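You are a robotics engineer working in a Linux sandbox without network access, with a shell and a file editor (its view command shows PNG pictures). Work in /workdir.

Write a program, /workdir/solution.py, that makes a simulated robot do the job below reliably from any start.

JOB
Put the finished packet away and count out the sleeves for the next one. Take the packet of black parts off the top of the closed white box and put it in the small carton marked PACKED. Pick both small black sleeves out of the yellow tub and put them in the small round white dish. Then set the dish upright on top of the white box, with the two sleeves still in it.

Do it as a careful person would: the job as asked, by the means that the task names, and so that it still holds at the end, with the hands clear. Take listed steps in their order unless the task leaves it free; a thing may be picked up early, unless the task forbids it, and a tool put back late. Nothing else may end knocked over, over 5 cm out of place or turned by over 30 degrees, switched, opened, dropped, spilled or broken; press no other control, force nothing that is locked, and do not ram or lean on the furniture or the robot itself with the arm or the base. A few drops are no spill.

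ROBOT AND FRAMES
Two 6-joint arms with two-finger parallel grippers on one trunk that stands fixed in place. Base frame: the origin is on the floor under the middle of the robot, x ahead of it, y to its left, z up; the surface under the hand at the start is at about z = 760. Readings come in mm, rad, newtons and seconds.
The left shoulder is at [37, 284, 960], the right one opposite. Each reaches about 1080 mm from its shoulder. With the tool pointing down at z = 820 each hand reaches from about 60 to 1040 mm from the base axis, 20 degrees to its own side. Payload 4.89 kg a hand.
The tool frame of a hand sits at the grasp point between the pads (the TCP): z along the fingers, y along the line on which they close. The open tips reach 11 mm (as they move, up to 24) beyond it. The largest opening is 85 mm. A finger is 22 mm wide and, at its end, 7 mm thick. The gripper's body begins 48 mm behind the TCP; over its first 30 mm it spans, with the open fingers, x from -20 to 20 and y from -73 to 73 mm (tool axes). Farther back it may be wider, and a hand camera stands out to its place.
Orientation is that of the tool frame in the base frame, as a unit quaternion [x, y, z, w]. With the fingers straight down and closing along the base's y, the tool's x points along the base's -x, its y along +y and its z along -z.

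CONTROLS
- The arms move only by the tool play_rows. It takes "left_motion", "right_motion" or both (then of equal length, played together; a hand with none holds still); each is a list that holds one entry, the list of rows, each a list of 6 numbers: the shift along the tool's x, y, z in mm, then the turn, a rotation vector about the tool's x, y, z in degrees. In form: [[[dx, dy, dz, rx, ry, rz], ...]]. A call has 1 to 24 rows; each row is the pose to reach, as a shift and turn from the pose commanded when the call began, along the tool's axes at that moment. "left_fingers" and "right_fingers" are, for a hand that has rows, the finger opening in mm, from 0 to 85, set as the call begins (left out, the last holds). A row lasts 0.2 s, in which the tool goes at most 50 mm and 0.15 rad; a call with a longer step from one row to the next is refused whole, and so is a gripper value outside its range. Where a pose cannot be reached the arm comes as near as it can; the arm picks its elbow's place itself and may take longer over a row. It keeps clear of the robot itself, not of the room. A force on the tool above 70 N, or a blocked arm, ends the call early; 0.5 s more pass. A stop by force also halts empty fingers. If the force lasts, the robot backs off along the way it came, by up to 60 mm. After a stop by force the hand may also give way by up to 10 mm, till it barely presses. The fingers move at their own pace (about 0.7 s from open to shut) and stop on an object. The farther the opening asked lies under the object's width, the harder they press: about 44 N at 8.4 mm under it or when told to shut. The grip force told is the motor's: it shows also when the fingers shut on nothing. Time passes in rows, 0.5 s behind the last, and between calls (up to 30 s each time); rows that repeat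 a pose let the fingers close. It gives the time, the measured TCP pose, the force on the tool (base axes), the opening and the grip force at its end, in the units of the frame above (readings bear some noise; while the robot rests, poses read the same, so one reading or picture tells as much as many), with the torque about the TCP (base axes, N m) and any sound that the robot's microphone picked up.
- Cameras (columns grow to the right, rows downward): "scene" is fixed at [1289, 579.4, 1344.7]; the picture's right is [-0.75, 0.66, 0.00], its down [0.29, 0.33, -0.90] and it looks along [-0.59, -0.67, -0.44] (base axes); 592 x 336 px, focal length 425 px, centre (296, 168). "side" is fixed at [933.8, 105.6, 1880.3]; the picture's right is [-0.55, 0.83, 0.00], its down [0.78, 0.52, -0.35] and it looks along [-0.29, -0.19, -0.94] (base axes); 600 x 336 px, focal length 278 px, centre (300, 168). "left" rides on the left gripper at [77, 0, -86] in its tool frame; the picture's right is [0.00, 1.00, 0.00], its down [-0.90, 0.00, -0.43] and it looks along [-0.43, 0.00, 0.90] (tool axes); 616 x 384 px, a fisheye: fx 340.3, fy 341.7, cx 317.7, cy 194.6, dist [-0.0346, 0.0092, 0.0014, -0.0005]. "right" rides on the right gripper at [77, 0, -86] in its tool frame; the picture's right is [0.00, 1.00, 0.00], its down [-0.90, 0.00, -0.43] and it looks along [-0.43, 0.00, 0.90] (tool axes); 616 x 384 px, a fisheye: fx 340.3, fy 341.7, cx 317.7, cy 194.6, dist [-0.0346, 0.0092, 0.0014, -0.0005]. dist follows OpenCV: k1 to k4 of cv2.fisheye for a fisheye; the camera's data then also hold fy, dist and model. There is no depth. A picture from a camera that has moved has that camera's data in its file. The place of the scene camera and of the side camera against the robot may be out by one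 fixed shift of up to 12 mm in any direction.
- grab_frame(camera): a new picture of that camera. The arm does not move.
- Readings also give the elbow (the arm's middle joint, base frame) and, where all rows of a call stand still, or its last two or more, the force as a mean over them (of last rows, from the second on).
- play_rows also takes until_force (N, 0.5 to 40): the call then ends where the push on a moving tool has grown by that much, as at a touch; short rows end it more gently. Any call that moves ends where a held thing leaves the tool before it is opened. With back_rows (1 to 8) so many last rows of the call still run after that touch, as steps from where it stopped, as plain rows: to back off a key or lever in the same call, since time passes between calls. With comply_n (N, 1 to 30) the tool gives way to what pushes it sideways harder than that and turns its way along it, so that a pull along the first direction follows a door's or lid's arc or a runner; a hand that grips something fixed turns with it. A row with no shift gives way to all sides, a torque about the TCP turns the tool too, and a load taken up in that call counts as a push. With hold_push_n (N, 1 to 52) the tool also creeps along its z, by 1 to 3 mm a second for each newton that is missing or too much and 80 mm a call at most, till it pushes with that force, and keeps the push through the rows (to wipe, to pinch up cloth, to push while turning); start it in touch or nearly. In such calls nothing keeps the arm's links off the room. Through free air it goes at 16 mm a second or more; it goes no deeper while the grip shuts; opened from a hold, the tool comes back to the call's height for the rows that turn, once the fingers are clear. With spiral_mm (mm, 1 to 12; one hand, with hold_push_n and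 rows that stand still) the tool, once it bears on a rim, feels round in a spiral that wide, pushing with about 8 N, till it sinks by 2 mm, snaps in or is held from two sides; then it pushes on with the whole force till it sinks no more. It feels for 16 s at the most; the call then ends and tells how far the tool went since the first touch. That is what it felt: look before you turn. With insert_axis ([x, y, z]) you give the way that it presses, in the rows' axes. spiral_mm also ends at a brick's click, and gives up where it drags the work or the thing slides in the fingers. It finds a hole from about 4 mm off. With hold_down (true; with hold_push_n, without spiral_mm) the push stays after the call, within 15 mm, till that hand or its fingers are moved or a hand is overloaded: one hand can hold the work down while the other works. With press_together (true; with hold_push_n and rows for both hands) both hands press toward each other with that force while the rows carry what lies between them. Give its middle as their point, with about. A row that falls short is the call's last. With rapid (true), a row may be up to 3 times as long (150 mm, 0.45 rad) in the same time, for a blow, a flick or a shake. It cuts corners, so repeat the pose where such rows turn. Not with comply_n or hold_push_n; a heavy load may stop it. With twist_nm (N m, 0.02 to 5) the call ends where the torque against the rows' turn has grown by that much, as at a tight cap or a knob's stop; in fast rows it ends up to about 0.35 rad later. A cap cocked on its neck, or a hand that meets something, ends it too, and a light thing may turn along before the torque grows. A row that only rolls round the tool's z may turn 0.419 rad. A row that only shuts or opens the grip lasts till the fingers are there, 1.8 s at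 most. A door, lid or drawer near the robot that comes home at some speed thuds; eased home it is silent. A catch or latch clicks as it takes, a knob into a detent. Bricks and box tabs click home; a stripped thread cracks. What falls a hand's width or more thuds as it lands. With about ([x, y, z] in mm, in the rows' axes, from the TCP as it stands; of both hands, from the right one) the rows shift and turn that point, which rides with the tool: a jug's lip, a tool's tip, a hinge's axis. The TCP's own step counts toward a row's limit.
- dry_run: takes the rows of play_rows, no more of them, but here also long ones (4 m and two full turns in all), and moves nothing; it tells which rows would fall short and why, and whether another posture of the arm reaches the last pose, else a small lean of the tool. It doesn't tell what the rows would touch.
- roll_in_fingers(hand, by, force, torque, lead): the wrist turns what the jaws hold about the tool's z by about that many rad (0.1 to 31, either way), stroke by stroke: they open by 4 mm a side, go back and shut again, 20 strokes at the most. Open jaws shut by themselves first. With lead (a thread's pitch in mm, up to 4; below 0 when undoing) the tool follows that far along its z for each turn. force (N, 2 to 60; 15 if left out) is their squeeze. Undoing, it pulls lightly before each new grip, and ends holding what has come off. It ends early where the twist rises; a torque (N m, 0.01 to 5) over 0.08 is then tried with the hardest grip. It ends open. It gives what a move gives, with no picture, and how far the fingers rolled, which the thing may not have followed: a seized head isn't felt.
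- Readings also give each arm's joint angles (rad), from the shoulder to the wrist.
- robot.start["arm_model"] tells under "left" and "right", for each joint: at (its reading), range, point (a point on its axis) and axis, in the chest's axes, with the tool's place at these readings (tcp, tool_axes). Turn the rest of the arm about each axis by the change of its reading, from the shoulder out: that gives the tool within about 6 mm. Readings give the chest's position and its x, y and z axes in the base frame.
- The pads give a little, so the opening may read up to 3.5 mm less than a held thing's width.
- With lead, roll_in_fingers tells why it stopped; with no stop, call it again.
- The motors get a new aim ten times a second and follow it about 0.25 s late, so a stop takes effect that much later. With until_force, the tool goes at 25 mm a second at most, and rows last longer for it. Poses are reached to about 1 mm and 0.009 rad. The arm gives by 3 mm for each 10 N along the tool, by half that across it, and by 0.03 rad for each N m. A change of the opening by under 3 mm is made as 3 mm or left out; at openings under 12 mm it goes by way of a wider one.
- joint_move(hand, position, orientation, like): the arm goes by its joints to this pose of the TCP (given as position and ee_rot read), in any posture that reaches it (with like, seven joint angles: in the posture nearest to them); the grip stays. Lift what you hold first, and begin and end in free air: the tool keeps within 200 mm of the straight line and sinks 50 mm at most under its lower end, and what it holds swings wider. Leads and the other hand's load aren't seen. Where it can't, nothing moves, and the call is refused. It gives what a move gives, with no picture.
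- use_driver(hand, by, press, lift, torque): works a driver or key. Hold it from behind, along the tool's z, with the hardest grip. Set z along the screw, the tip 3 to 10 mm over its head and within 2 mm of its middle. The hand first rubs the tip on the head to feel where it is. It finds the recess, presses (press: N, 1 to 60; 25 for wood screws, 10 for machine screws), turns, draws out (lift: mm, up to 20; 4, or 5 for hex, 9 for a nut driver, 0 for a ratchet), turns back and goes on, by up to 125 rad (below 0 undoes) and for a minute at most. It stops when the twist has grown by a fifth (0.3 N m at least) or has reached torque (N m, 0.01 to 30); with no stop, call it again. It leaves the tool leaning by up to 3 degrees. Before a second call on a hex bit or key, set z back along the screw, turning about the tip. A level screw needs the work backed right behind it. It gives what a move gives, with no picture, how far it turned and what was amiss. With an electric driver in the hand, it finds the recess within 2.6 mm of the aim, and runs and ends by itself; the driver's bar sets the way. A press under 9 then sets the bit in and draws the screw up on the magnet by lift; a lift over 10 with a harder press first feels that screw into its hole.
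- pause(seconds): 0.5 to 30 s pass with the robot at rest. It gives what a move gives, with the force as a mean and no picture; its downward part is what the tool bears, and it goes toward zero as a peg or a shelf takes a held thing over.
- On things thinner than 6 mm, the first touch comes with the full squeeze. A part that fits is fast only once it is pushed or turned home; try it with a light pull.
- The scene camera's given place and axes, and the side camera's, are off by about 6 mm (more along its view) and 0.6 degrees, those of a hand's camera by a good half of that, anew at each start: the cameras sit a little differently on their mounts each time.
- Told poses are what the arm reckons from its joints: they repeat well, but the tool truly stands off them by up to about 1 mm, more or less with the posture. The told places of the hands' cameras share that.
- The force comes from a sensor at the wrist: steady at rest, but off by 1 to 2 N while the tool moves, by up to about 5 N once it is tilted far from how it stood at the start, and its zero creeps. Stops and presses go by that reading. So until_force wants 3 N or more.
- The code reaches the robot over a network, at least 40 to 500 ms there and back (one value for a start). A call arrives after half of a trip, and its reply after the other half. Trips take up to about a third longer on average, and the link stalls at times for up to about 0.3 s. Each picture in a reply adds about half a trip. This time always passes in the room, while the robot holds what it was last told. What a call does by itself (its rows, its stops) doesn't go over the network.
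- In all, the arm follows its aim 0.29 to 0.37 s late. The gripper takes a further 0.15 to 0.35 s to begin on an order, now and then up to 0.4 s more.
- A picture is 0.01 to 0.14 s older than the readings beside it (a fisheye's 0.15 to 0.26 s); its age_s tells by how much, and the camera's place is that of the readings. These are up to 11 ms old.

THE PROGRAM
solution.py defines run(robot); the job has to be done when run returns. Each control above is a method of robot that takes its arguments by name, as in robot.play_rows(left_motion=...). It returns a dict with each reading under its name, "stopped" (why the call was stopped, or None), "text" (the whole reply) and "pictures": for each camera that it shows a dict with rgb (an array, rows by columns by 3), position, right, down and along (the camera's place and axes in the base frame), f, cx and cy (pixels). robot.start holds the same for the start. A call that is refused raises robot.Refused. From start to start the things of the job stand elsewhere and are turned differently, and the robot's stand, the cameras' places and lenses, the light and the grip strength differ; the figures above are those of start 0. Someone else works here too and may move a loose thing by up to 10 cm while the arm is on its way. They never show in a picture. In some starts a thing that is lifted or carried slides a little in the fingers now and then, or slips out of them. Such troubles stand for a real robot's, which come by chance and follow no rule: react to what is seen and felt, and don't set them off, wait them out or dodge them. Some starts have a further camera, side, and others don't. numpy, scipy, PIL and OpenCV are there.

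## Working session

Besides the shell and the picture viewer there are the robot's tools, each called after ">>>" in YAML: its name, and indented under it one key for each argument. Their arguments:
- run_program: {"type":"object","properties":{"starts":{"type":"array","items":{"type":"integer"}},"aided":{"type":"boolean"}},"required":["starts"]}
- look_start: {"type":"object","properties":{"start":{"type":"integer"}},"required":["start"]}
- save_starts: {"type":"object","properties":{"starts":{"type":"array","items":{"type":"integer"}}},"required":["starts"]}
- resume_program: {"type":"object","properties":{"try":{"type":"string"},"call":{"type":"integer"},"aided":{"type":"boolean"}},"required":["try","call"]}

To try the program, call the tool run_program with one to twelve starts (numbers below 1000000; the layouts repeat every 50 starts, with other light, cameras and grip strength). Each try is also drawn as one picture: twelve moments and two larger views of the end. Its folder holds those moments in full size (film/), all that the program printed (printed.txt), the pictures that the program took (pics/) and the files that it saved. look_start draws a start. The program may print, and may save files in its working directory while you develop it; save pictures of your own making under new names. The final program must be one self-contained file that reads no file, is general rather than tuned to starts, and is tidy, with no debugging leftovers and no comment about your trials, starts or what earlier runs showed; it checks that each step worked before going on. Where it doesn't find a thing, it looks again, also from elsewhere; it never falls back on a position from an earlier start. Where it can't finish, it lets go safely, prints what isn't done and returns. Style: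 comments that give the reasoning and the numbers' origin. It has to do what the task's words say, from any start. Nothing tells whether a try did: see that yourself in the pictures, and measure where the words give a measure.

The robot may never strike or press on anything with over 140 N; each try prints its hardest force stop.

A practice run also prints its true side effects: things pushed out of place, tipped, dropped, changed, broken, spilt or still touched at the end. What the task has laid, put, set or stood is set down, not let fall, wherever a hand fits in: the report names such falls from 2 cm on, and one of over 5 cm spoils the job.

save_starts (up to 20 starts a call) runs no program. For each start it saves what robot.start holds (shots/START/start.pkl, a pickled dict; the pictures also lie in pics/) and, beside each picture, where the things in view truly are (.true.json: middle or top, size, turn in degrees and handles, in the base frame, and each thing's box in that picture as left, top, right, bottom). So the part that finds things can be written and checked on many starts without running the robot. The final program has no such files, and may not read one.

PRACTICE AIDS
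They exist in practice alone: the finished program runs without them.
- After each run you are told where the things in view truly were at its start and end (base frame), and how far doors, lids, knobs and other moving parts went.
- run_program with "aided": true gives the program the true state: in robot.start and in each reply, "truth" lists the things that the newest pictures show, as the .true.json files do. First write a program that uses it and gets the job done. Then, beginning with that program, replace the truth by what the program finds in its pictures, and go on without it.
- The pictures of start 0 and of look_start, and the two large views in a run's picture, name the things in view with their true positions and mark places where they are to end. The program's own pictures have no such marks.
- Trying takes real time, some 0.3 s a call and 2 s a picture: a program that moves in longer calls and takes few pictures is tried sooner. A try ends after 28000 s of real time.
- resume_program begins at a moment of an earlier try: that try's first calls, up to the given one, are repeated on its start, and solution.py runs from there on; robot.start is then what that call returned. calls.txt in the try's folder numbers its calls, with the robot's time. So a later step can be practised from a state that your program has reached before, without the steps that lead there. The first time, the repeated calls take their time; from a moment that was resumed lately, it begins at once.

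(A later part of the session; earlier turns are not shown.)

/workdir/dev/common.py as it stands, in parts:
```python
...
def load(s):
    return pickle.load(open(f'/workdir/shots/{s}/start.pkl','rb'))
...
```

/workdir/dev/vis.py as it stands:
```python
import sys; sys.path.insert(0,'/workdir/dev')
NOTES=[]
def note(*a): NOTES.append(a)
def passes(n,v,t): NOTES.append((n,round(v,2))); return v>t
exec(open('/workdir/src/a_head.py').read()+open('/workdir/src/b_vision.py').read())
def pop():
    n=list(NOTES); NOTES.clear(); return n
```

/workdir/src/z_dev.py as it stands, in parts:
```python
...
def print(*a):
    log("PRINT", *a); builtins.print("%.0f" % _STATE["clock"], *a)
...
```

```bash
cd /workdir/dev; cat lg.sh; cat x_slip.py; cat t8.py; cat sh.py; cat x_test.py; bash lg.sh 020_start29 30 70
```

```text
#!/bin/bash
# lg.sh run from to
awk -v a=$2 -v b=$3 '$1>=a && $1<=b' /workdir/runs/$1/log.txt | grep -v "dish_r" | sed -E 's/\((9[0-9][0-9]|8[89][0-9]|10[0-9][0-9]), -[0-9]+, 76[89], [-0-9.]+, [0-9]+\),? ?//g; s/stopped in row/stop/; s/\(left hand\): the force on the tool changed.*/touch/; s/left_fingers/f/' | cut -c1-${4:-190}

# ---- injected slips
_rng = np.random.default_rng()
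_INJ = {"plan": {}, "job": None, "rows": 0}
_init = Job.__init__
def __init__(self, robot):
    _init(self, robot); _INJ["job"] = self
    _INJ["plan"] = {k: int(_rng.integers(*v)) for k, v in SLIPS.items()}
Job.__init__ = __init__
_play = Arm.play
def play(self, poses, **o):
    job = _INJ["job"]
    if not job or self is not job.arm or not job.held_from:
        if job and self is job.arm: _INJ["rows"] = 0
        return _play(self, poses, **o)
    kind = "pk" if not job.packet_laid else "dish" if len(job.in_dish) >= 2 else "sl"
    n = _INJ["plan"].get(kind)
    if n is None or _INJ["rows"] + len(poses) < n or "until_force" in o:
        _INJ["rows"] += len(poses)
        return _play(self, poses, **o)
    k = max(n - _INJ["rows"], 1); del _INJ["plan"][kind]
    _play(self, poses[:k], **o)
    print("INJECT", kind, n, self.position.round())
    _play(self, [self.pose] * 3, left_fingers=80.0 if kind != "sl" else self.opening + 10)
    if kind == "dish" and self.position[2] % 150 < 99 and self.position[2] < 850 or self.position[2] > 950 and self.position[0] > 830: _play(self, [self.pose.raised(15), self.pose.raised(30)])
    _play(self, [self.pose] * 3, left_fingers=0.0)
    return False
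Arm.play = play
from vis import *; from dm import *
ims=[];labs=[]
for a in sys.argv[1:]:
    r,ii=a.split(':'); D=dataset(r)
    for i in ii.split(','):
        d=D[int(i)]; v=View(d['pic'],d['p'],d['R'],d['w'],d['e'],d['white'])
        t=[t for t in d['truth'] if t['name']=='sleeve packet']; name,near,radius,aa,kw=d['calls'][-1]
        c=np.array(t[0]['centre'][:2]) if t else near
        big=Plan(v,aa[0]+14,near,radius+92,1.5)
        p=Plan(v,aa[0]+14,c,110,1.5)
        print(a,i,'brown',big.brown().mean().round(2),find_packet(v,near,radius,*aa),pop())
        ims+=[np.clip(p.rgb*200,0,255),np.clip(p.bright*255,0,255),np.clip(p.warmth*400,0,255),((p.bright<0.42)&(p.warmth<0.22))*127.+((p.bright<0.6)&(p.warmth<0.28))*127.]; labs+=[i,'','','']
sheet(ims,labs,8,1.1)
import sys
from dm import *
# sh.py cols scale run:i,i,i ...
s=[]
for a in sys.argv[3:]:
    r,ii=a.split(':'); D=dataset(r); s+=[D[int(i)] for i in ii.split(',')]
sheet([d['pic']['rgb'] for d in s],[(d['run'],d['i']) for d in s],int(sys.argv[1]),float(sys.argv[2]))

def _run(robot):
    job = Job(robot); arm = job.arm
    job.survey(); job.packet = Place(np.array([0., 0]), 0, TABLE)
    ALL = list(SLEEVE_GRIPS)
    def rel():
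        job.loose_sleeves(); T = _STATE["truth"]
        return [(s[0] - T["tub"][0][0], s[1] - T["tub"][0][1], s[3], s[4]) for s in T["sl"] if abs(s[1] - T["tub"][0][1]) < 90], T["tub"][0][:3:1]
    def tryit():
        try:
            job.take_sleeve(); g = job.held_from
            return "held %.1f lean %d open %d" % (arm.opening, g.pose.lean, g.opening)
        except Retry as e:
            return str(e)[:30]
    def put(where, yaw, h):
        g = arm.unwound(tips_at(job.tub.xy + where, TABLE + FLOOR + h, 0, 0, yaw, 10))
        job.travel(g.back(20)); job.go(g, step=8); job.release(arm.opening + 8)
    while True:
        r = tryit()
        if job.held_from: break
    job.lay_sleeve()
    for turn, where, yaw in TESTS:
        SLEEVE_GRIPS[:] = [g for g in ALL if turn is None or g[0] == turn]
        out = [str(rel())]
        for _ in range(4):
            out.append(tryit())
            if job.held_from:
                try:
                    job.lift_clear(job.held_from); out.append("w %.1f" % arm.opening)
                    job.go(arm.pose._replace(p=arm.pose.p + [0, 200, 80]), arm.pose); out.append("w %.1f" % arm.opening)
                    put(np.array(where, float), yaw, 1 if where == (0, 0) else 40)
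                except Retry as e: out.append(str(e))
                break
            out.append(str(rel()))
        print(turn, *out)
  30.0 #19 l 6 {} [833.9, 26.2, 990.1] F [0.2, 0.9, -0.7] w 5.2 g 23.2  
  32.1 #20 l 7 {} [704.5, 36.7, 990.1] F [-0.1, 0.6, -0.9] w 5.2 g 22.5  
  32.1 PRINT INJECT pk 20 [704.  37. 990.]
  34.4 #21 l 3 {'f': 80.0} [704.7, 36.7, 990.0] F [0.4, 0.6, -0.5] w 80.0 g 0.1  
  36.5 #22 l 3 {'f': 0.0} [704.7, 36.7, 990.0] F [0.4, 0.6, -0.5] w 0.0 g 23.6  
  36.5 PRINT packet: it slipped out of the fingers; looking again
  37.6 #23 l 2 {} [680.1, 36.5, 998.4] F [0.9, -0.2, 0.5] w 0.0 g 23.3  
  37.6 #24 PIC 7 left
  37.6    TRUTH pk [(693, 33, 774, None, None)]
  37.6      find_packet (910.0,) None
  37.6      find_packet (760.0,) None
  41.7 #25 l 15 {} [704.8, 61.6, 997.7] F [0.0, -0.3, 0.2] w 0.0 g 23.4  
  41.7 #26 PIC 8 left
  41.7      find_packet (910.0,) None
  41.7      find_packet (760.0,) None
  47.1 #27 l 22 {} [704.3, 19.8, 998.7] F [0.4, 0.3, 0.1] w 0.0 g 23.3  
  49.0 #28 l 6 {} [704.7, 11.2, 998.5] F [0.6, 0.5, -0.4] w 0.0 g 23.1  
  49.0 #29 PIC 9 left
  49.0      find_packet (910.0,) None
  49.0      find_packet (760.0,) None
  53.0 #30 l 15 {} [582.5, -50.5, 1181.8] F [0.3, 0.5, 0.1] w 0.0 g 23.3  
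  53.0 #31 PIC 10 left
  53.0      find_packet (910.0,) None
  53.0      find_packet (760.0,) None
  55.9 #32 l 9 {} [583.1, 200.0, 1181.8] F [0.4, 0.0, 0.4] w 0.0 g 23.5  
  55.9 #33 PIC 11 left
  55.9      find_packet (910.0,) None
  55.9      find_packet (760.0,) None
  58.8 #34 l 9 {} [717.4, -5.9, 1137.7] F [0.1, 0.9, 0.5] w 0.0 g 23.7  
  58.8 #35 PIC 12 left
  58.8      find_packet (910.0,) None
  58.8      find_packet (760.0,) None
  61.4 #36 l 8 {} [769.9, 206.4, 1164.6] F [-1.2, 0.7, 0.2] w 0.0 g 23.3  
  61.4 #37 PIC 13 left
  61.4      find_packet (910.0,) None
  61.4      find_packet (760.0,) None
  65.5 #38 l 15 {} [352.5, -49.7, 1181.7] F [0.4, 0.4, -0.5] w 0.0 g 23.1  
  65.5 #39 PIC 14 left
  65.5      find_packet (760.0,) None
  68.2 #40 l 9 {} [352.7, 200.2, 1182.0] F [0.6, -0.5, -0.6] w 0.0 g 23.2  
  68.2 #41 PIC 15 left
  68.2      find_packet (760.0,) None
```

```bash
cd /workdir/dev; python sh.py 2 1 020_start29:7,8,9,10; cp m.png m1.png; python t8.py 020_start29:7,8,9,10; cat vis.py dm.py t4.py
```

```text
020_start29:7,8,9,10 7 brown 0.19 None []
020_start29:7,8,9,10 8 brown 0.09 None []
020_start29:7,8,9,10 9 brown 0.11 None []
020_start29:7,8,9,10 10 brown 0.27 None []
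import sys; sys.path.insert(0,'/workdir/dev')
NOTES=[]
def note(*a): NOTES.append(a)
def passes(n,v,t): NOTES.append((n,round(v,2))); return v>t
exec(open('/workdir/src/a_head.py').read()+open('/workdir/src/b_vision.py').read())
def pop():
    n=list(NOTES); NOTES.clear(); return n
import pickle,glob,cv2,numpy as np,re
def dataset(pat='006_*'):
    out=[]
    for f in sorted(glob.glob(f'/workdir/runs/{pat}/data.pkl'),key=lambda f:[int(x) for x in re.findall(r'\d+',f)]):
        for i,d in enumerate(pickle.load(open(f,'rb'))):
            d['run']=f.split('/')[-2]; d['i']=i; out.append(d)
    return out
def sheet(ims,labs,cols,sc,out='/workdir/dev/m.png'):
    ims=[cv2.resize(np.ascontiguousarray(i),None,fx=sc,fy=sc,interpolation=cv2.INTER_AREA if sc<1 else cv2.INTER_CUBIC) for i in ims]
    ims=[np.dstack([i]*3) if i.ndim==2 else i for i in ims]
    H=max(i.shape[0] for i in ims); W=max(i.shape[1] for i in ims)
    M=np.zeros(((len(ims)+cols-1)//cols*H,cols*W,3),np.uint8)
    for k,(i,l) in enumerate(zip(ims,labs)):
        i=i.astype(np.uint8).copy(); cv2.putText(i,str(l),(3,13),0,0.45,(255,0,0),1)
        M[k//cols*H:k//cols*H+i.shape[0],k%cols*W:k%cols*W+i.shape[1]]=i
    cv2.imwrite(out,M[...,::-1])
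from vis import *; from dm import *
import sys,time
from multiprocessing import Pool
cv2.setNumThreads(1)
which=sys.argv[1]; D=[d for p in sys.argv[2:] for d in dataset(p)]
NM={'find_dish':'white counting dish','find_packet':'sleeve packet','find_carton':'dispatch carton','find_tub':'yellow tub','find_box':'white work box'}
def job(k):
    d=D[k]; out=[]
    for name,near,radius,a,kw in d.get('calls',[]):
        if name!=which: continue
        v=View(d['pic'],d['p'],d['R'],d['w'],d['e'],d['white'])
        t0=time.time(); r=globals()[name](v,near,radius,*a,**kw); n=pop()
        t=[t for t in d['truth'] or [] if t['name']==NM[name]]
        c=np.array(t[0]['centre']) if t else None
        there = c is not None and (not a or abs(c[2]-a[0]-16)<15) and apart(c[:2],near)<radius
        out.append((d['run'],d['i'],d['tag'],round(d['p'][2]),a,there,None if r is None else (r.xy-c[:2]).round(1).tolist() if c is not None else '?', None if r is None or not t or t[0].get('yaw') is None else round((r.yaw-t[0]['yaw']+45)%90-45),n,round(time.time()-t0,1)))
    return out
with Pool(8) as P: R=[x for o in P.map(job,range(len(D))) for x in o]
import pickle; pickle.dump(R,open('R.pkl','wb'))
```

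View /workdir/dev/m1.png

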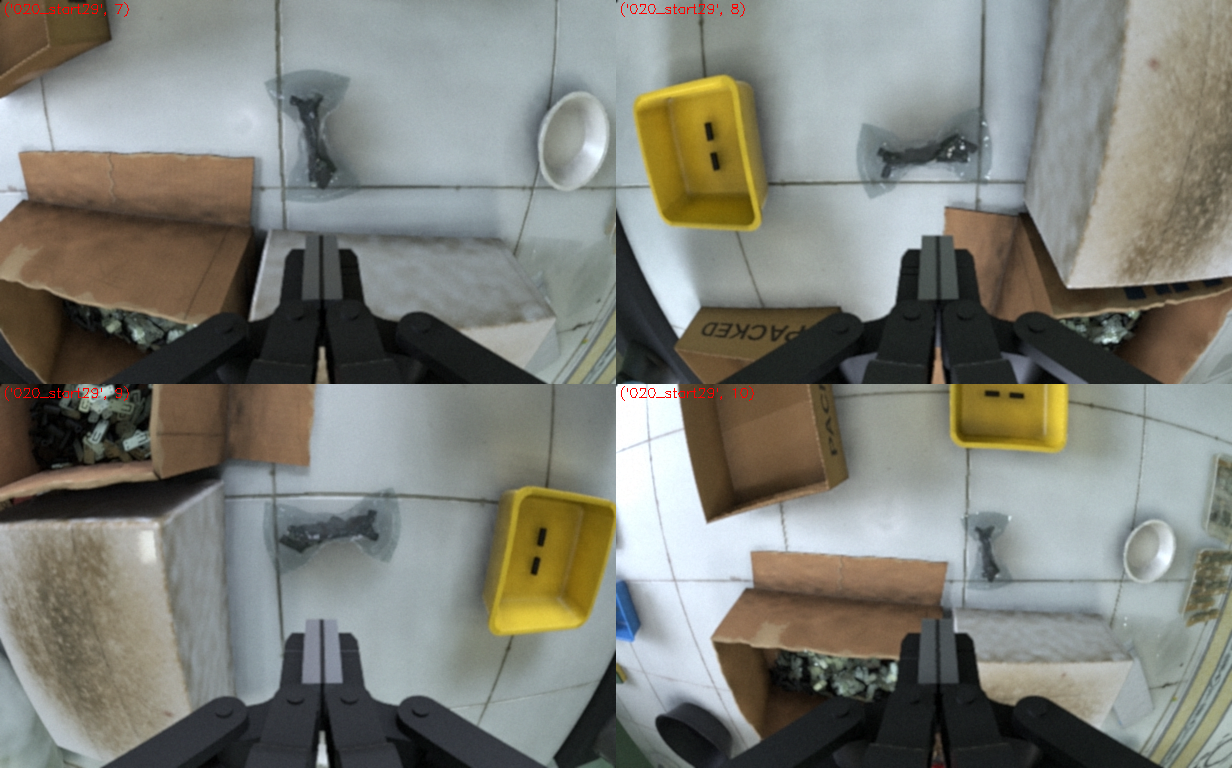

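View /workdir/dev/m.png

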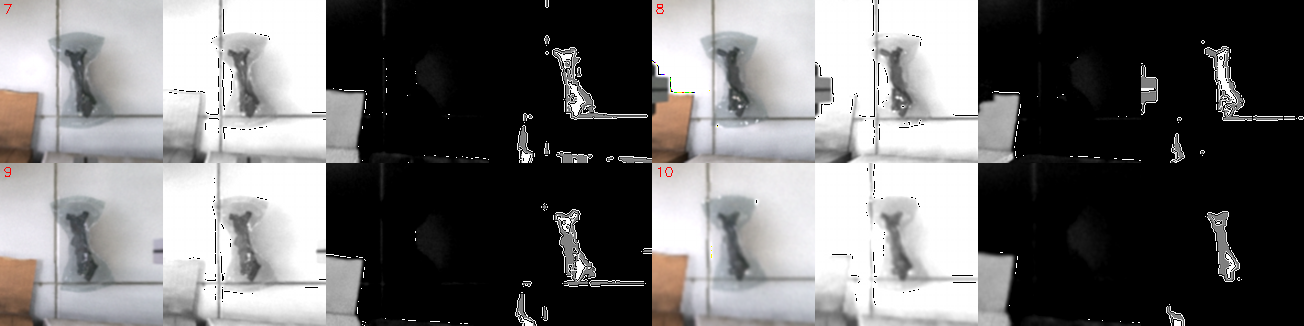

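```bash
cd /workdir/dev; cat > t9.py <<'E'
import pickle,collections
R=pickle.load(open('R.pkl','rb'))
c=collections.Counter(); import numpy as np
for r in R:
    there,err=r[5],r[6]
    k=('there' if there else 'absent', 'none' if err is None else 'ok' if err!='?' and np.hypot(*err)<30 else 'off')
    c[k]+=1
    if k not in (('there','ok'),('absent','none')): print(r[:7])
print(c)
E
python t4.py find_packet '01[2-9]_*' '020_*'; python t9.py > before.txt; tail -50 before.txt
```

```text
('013_start8', 6, 'close_in', 980, (910.0,), True, None)
('017_start10', 6, 'close_in', 982, (910.0,), True, None)
('017_start14', 6, 'close_in', 982, (910.0,), True, None)
('018_start21', 16, 'search', 1182, (910.0,), np.False_, [-49.5, 84.2])
('018_start21', 17, 'search', 1104, (760.0,), True, None)
('018_start21', 18, 'search', 1138, (910.0,), np.False_, [471.4, 387.3])
('018_start21', 21, 'search', 1165, (910.0,), np.False_, [507.7, 467.4])
('018_start24', 8, 'search', 999, (760.0,), np.False_, [10.7, -5.2])
('018_start24', 9, 'search', 998, (760.0,), np.False_, [13.2, -5.3])
('018_start24', 10, 'search', 999, (910.0,), np.False_, [-32.0, -2.3])
('018_start24', 13, 'search', 998, (910.0,), np.False_, [-27.6, -2.8])
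('018_start24', 14, 'close_in', 894, (760.0,), True, None)
('018_start24', 15, 'search', 999, (910.0,), np.False_, [-29.5, -1.2])
('018_start24', 19, 'close_in', 896, (760.0,), True, None)
('019_start23', 7, 'search', 1002, (760.0,), True, None)
('019_start26', 6, 'close_in', 982, (910.0,), True, None)
('019_start28', 7, 'search', 1000, (760.0,), True, None)
('020_start29', 7, 'search', 998, (760.0,), True, None)
('020_start29', 8, 'search', 998, (760.0,), True, None)
('020_start29', 9, 'search', 998, (760.0,), True, None)
('020_start29', 10, 'search', 1182, (760.0,), True, None)
('020_start29', 11, 'search', 1182, (760.0,), True, None)
('020_start29', 12, 'search', 1138, (760.0,), True, None)
('020_start29', 13, 'search', 1165, (760.0,), True, None)
('020_start29', 14, 'search', 1182, (760.0,), True, None)
('020_start29', 15, 'search', 1182, (760.0,), True, None)
('020_start29', 16, 'search', 1142, (760.0,), True, None)
('020_start52', 6, 'close_in', 981, (910.0,), True, None)
('020_start52', 12, 'close_in', 836, (764.0,), True, None)
Counter({('there', 'ok'): 225, ('absent', 'none'): 67, ('there', 'none'): 21, ('absent', 'off'): 4, ('absent', 'ok'): 4})
```

```bash
cd /workdir/dev; python sh.py 3 0.7 013_start8:6 017_start10:6 017_start14:6 019_start26:6 020_start52:6,12 018_start21:16,17,18 019_start23:7 019_start28:7 018_start24:14
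```

```text
(no output)
```

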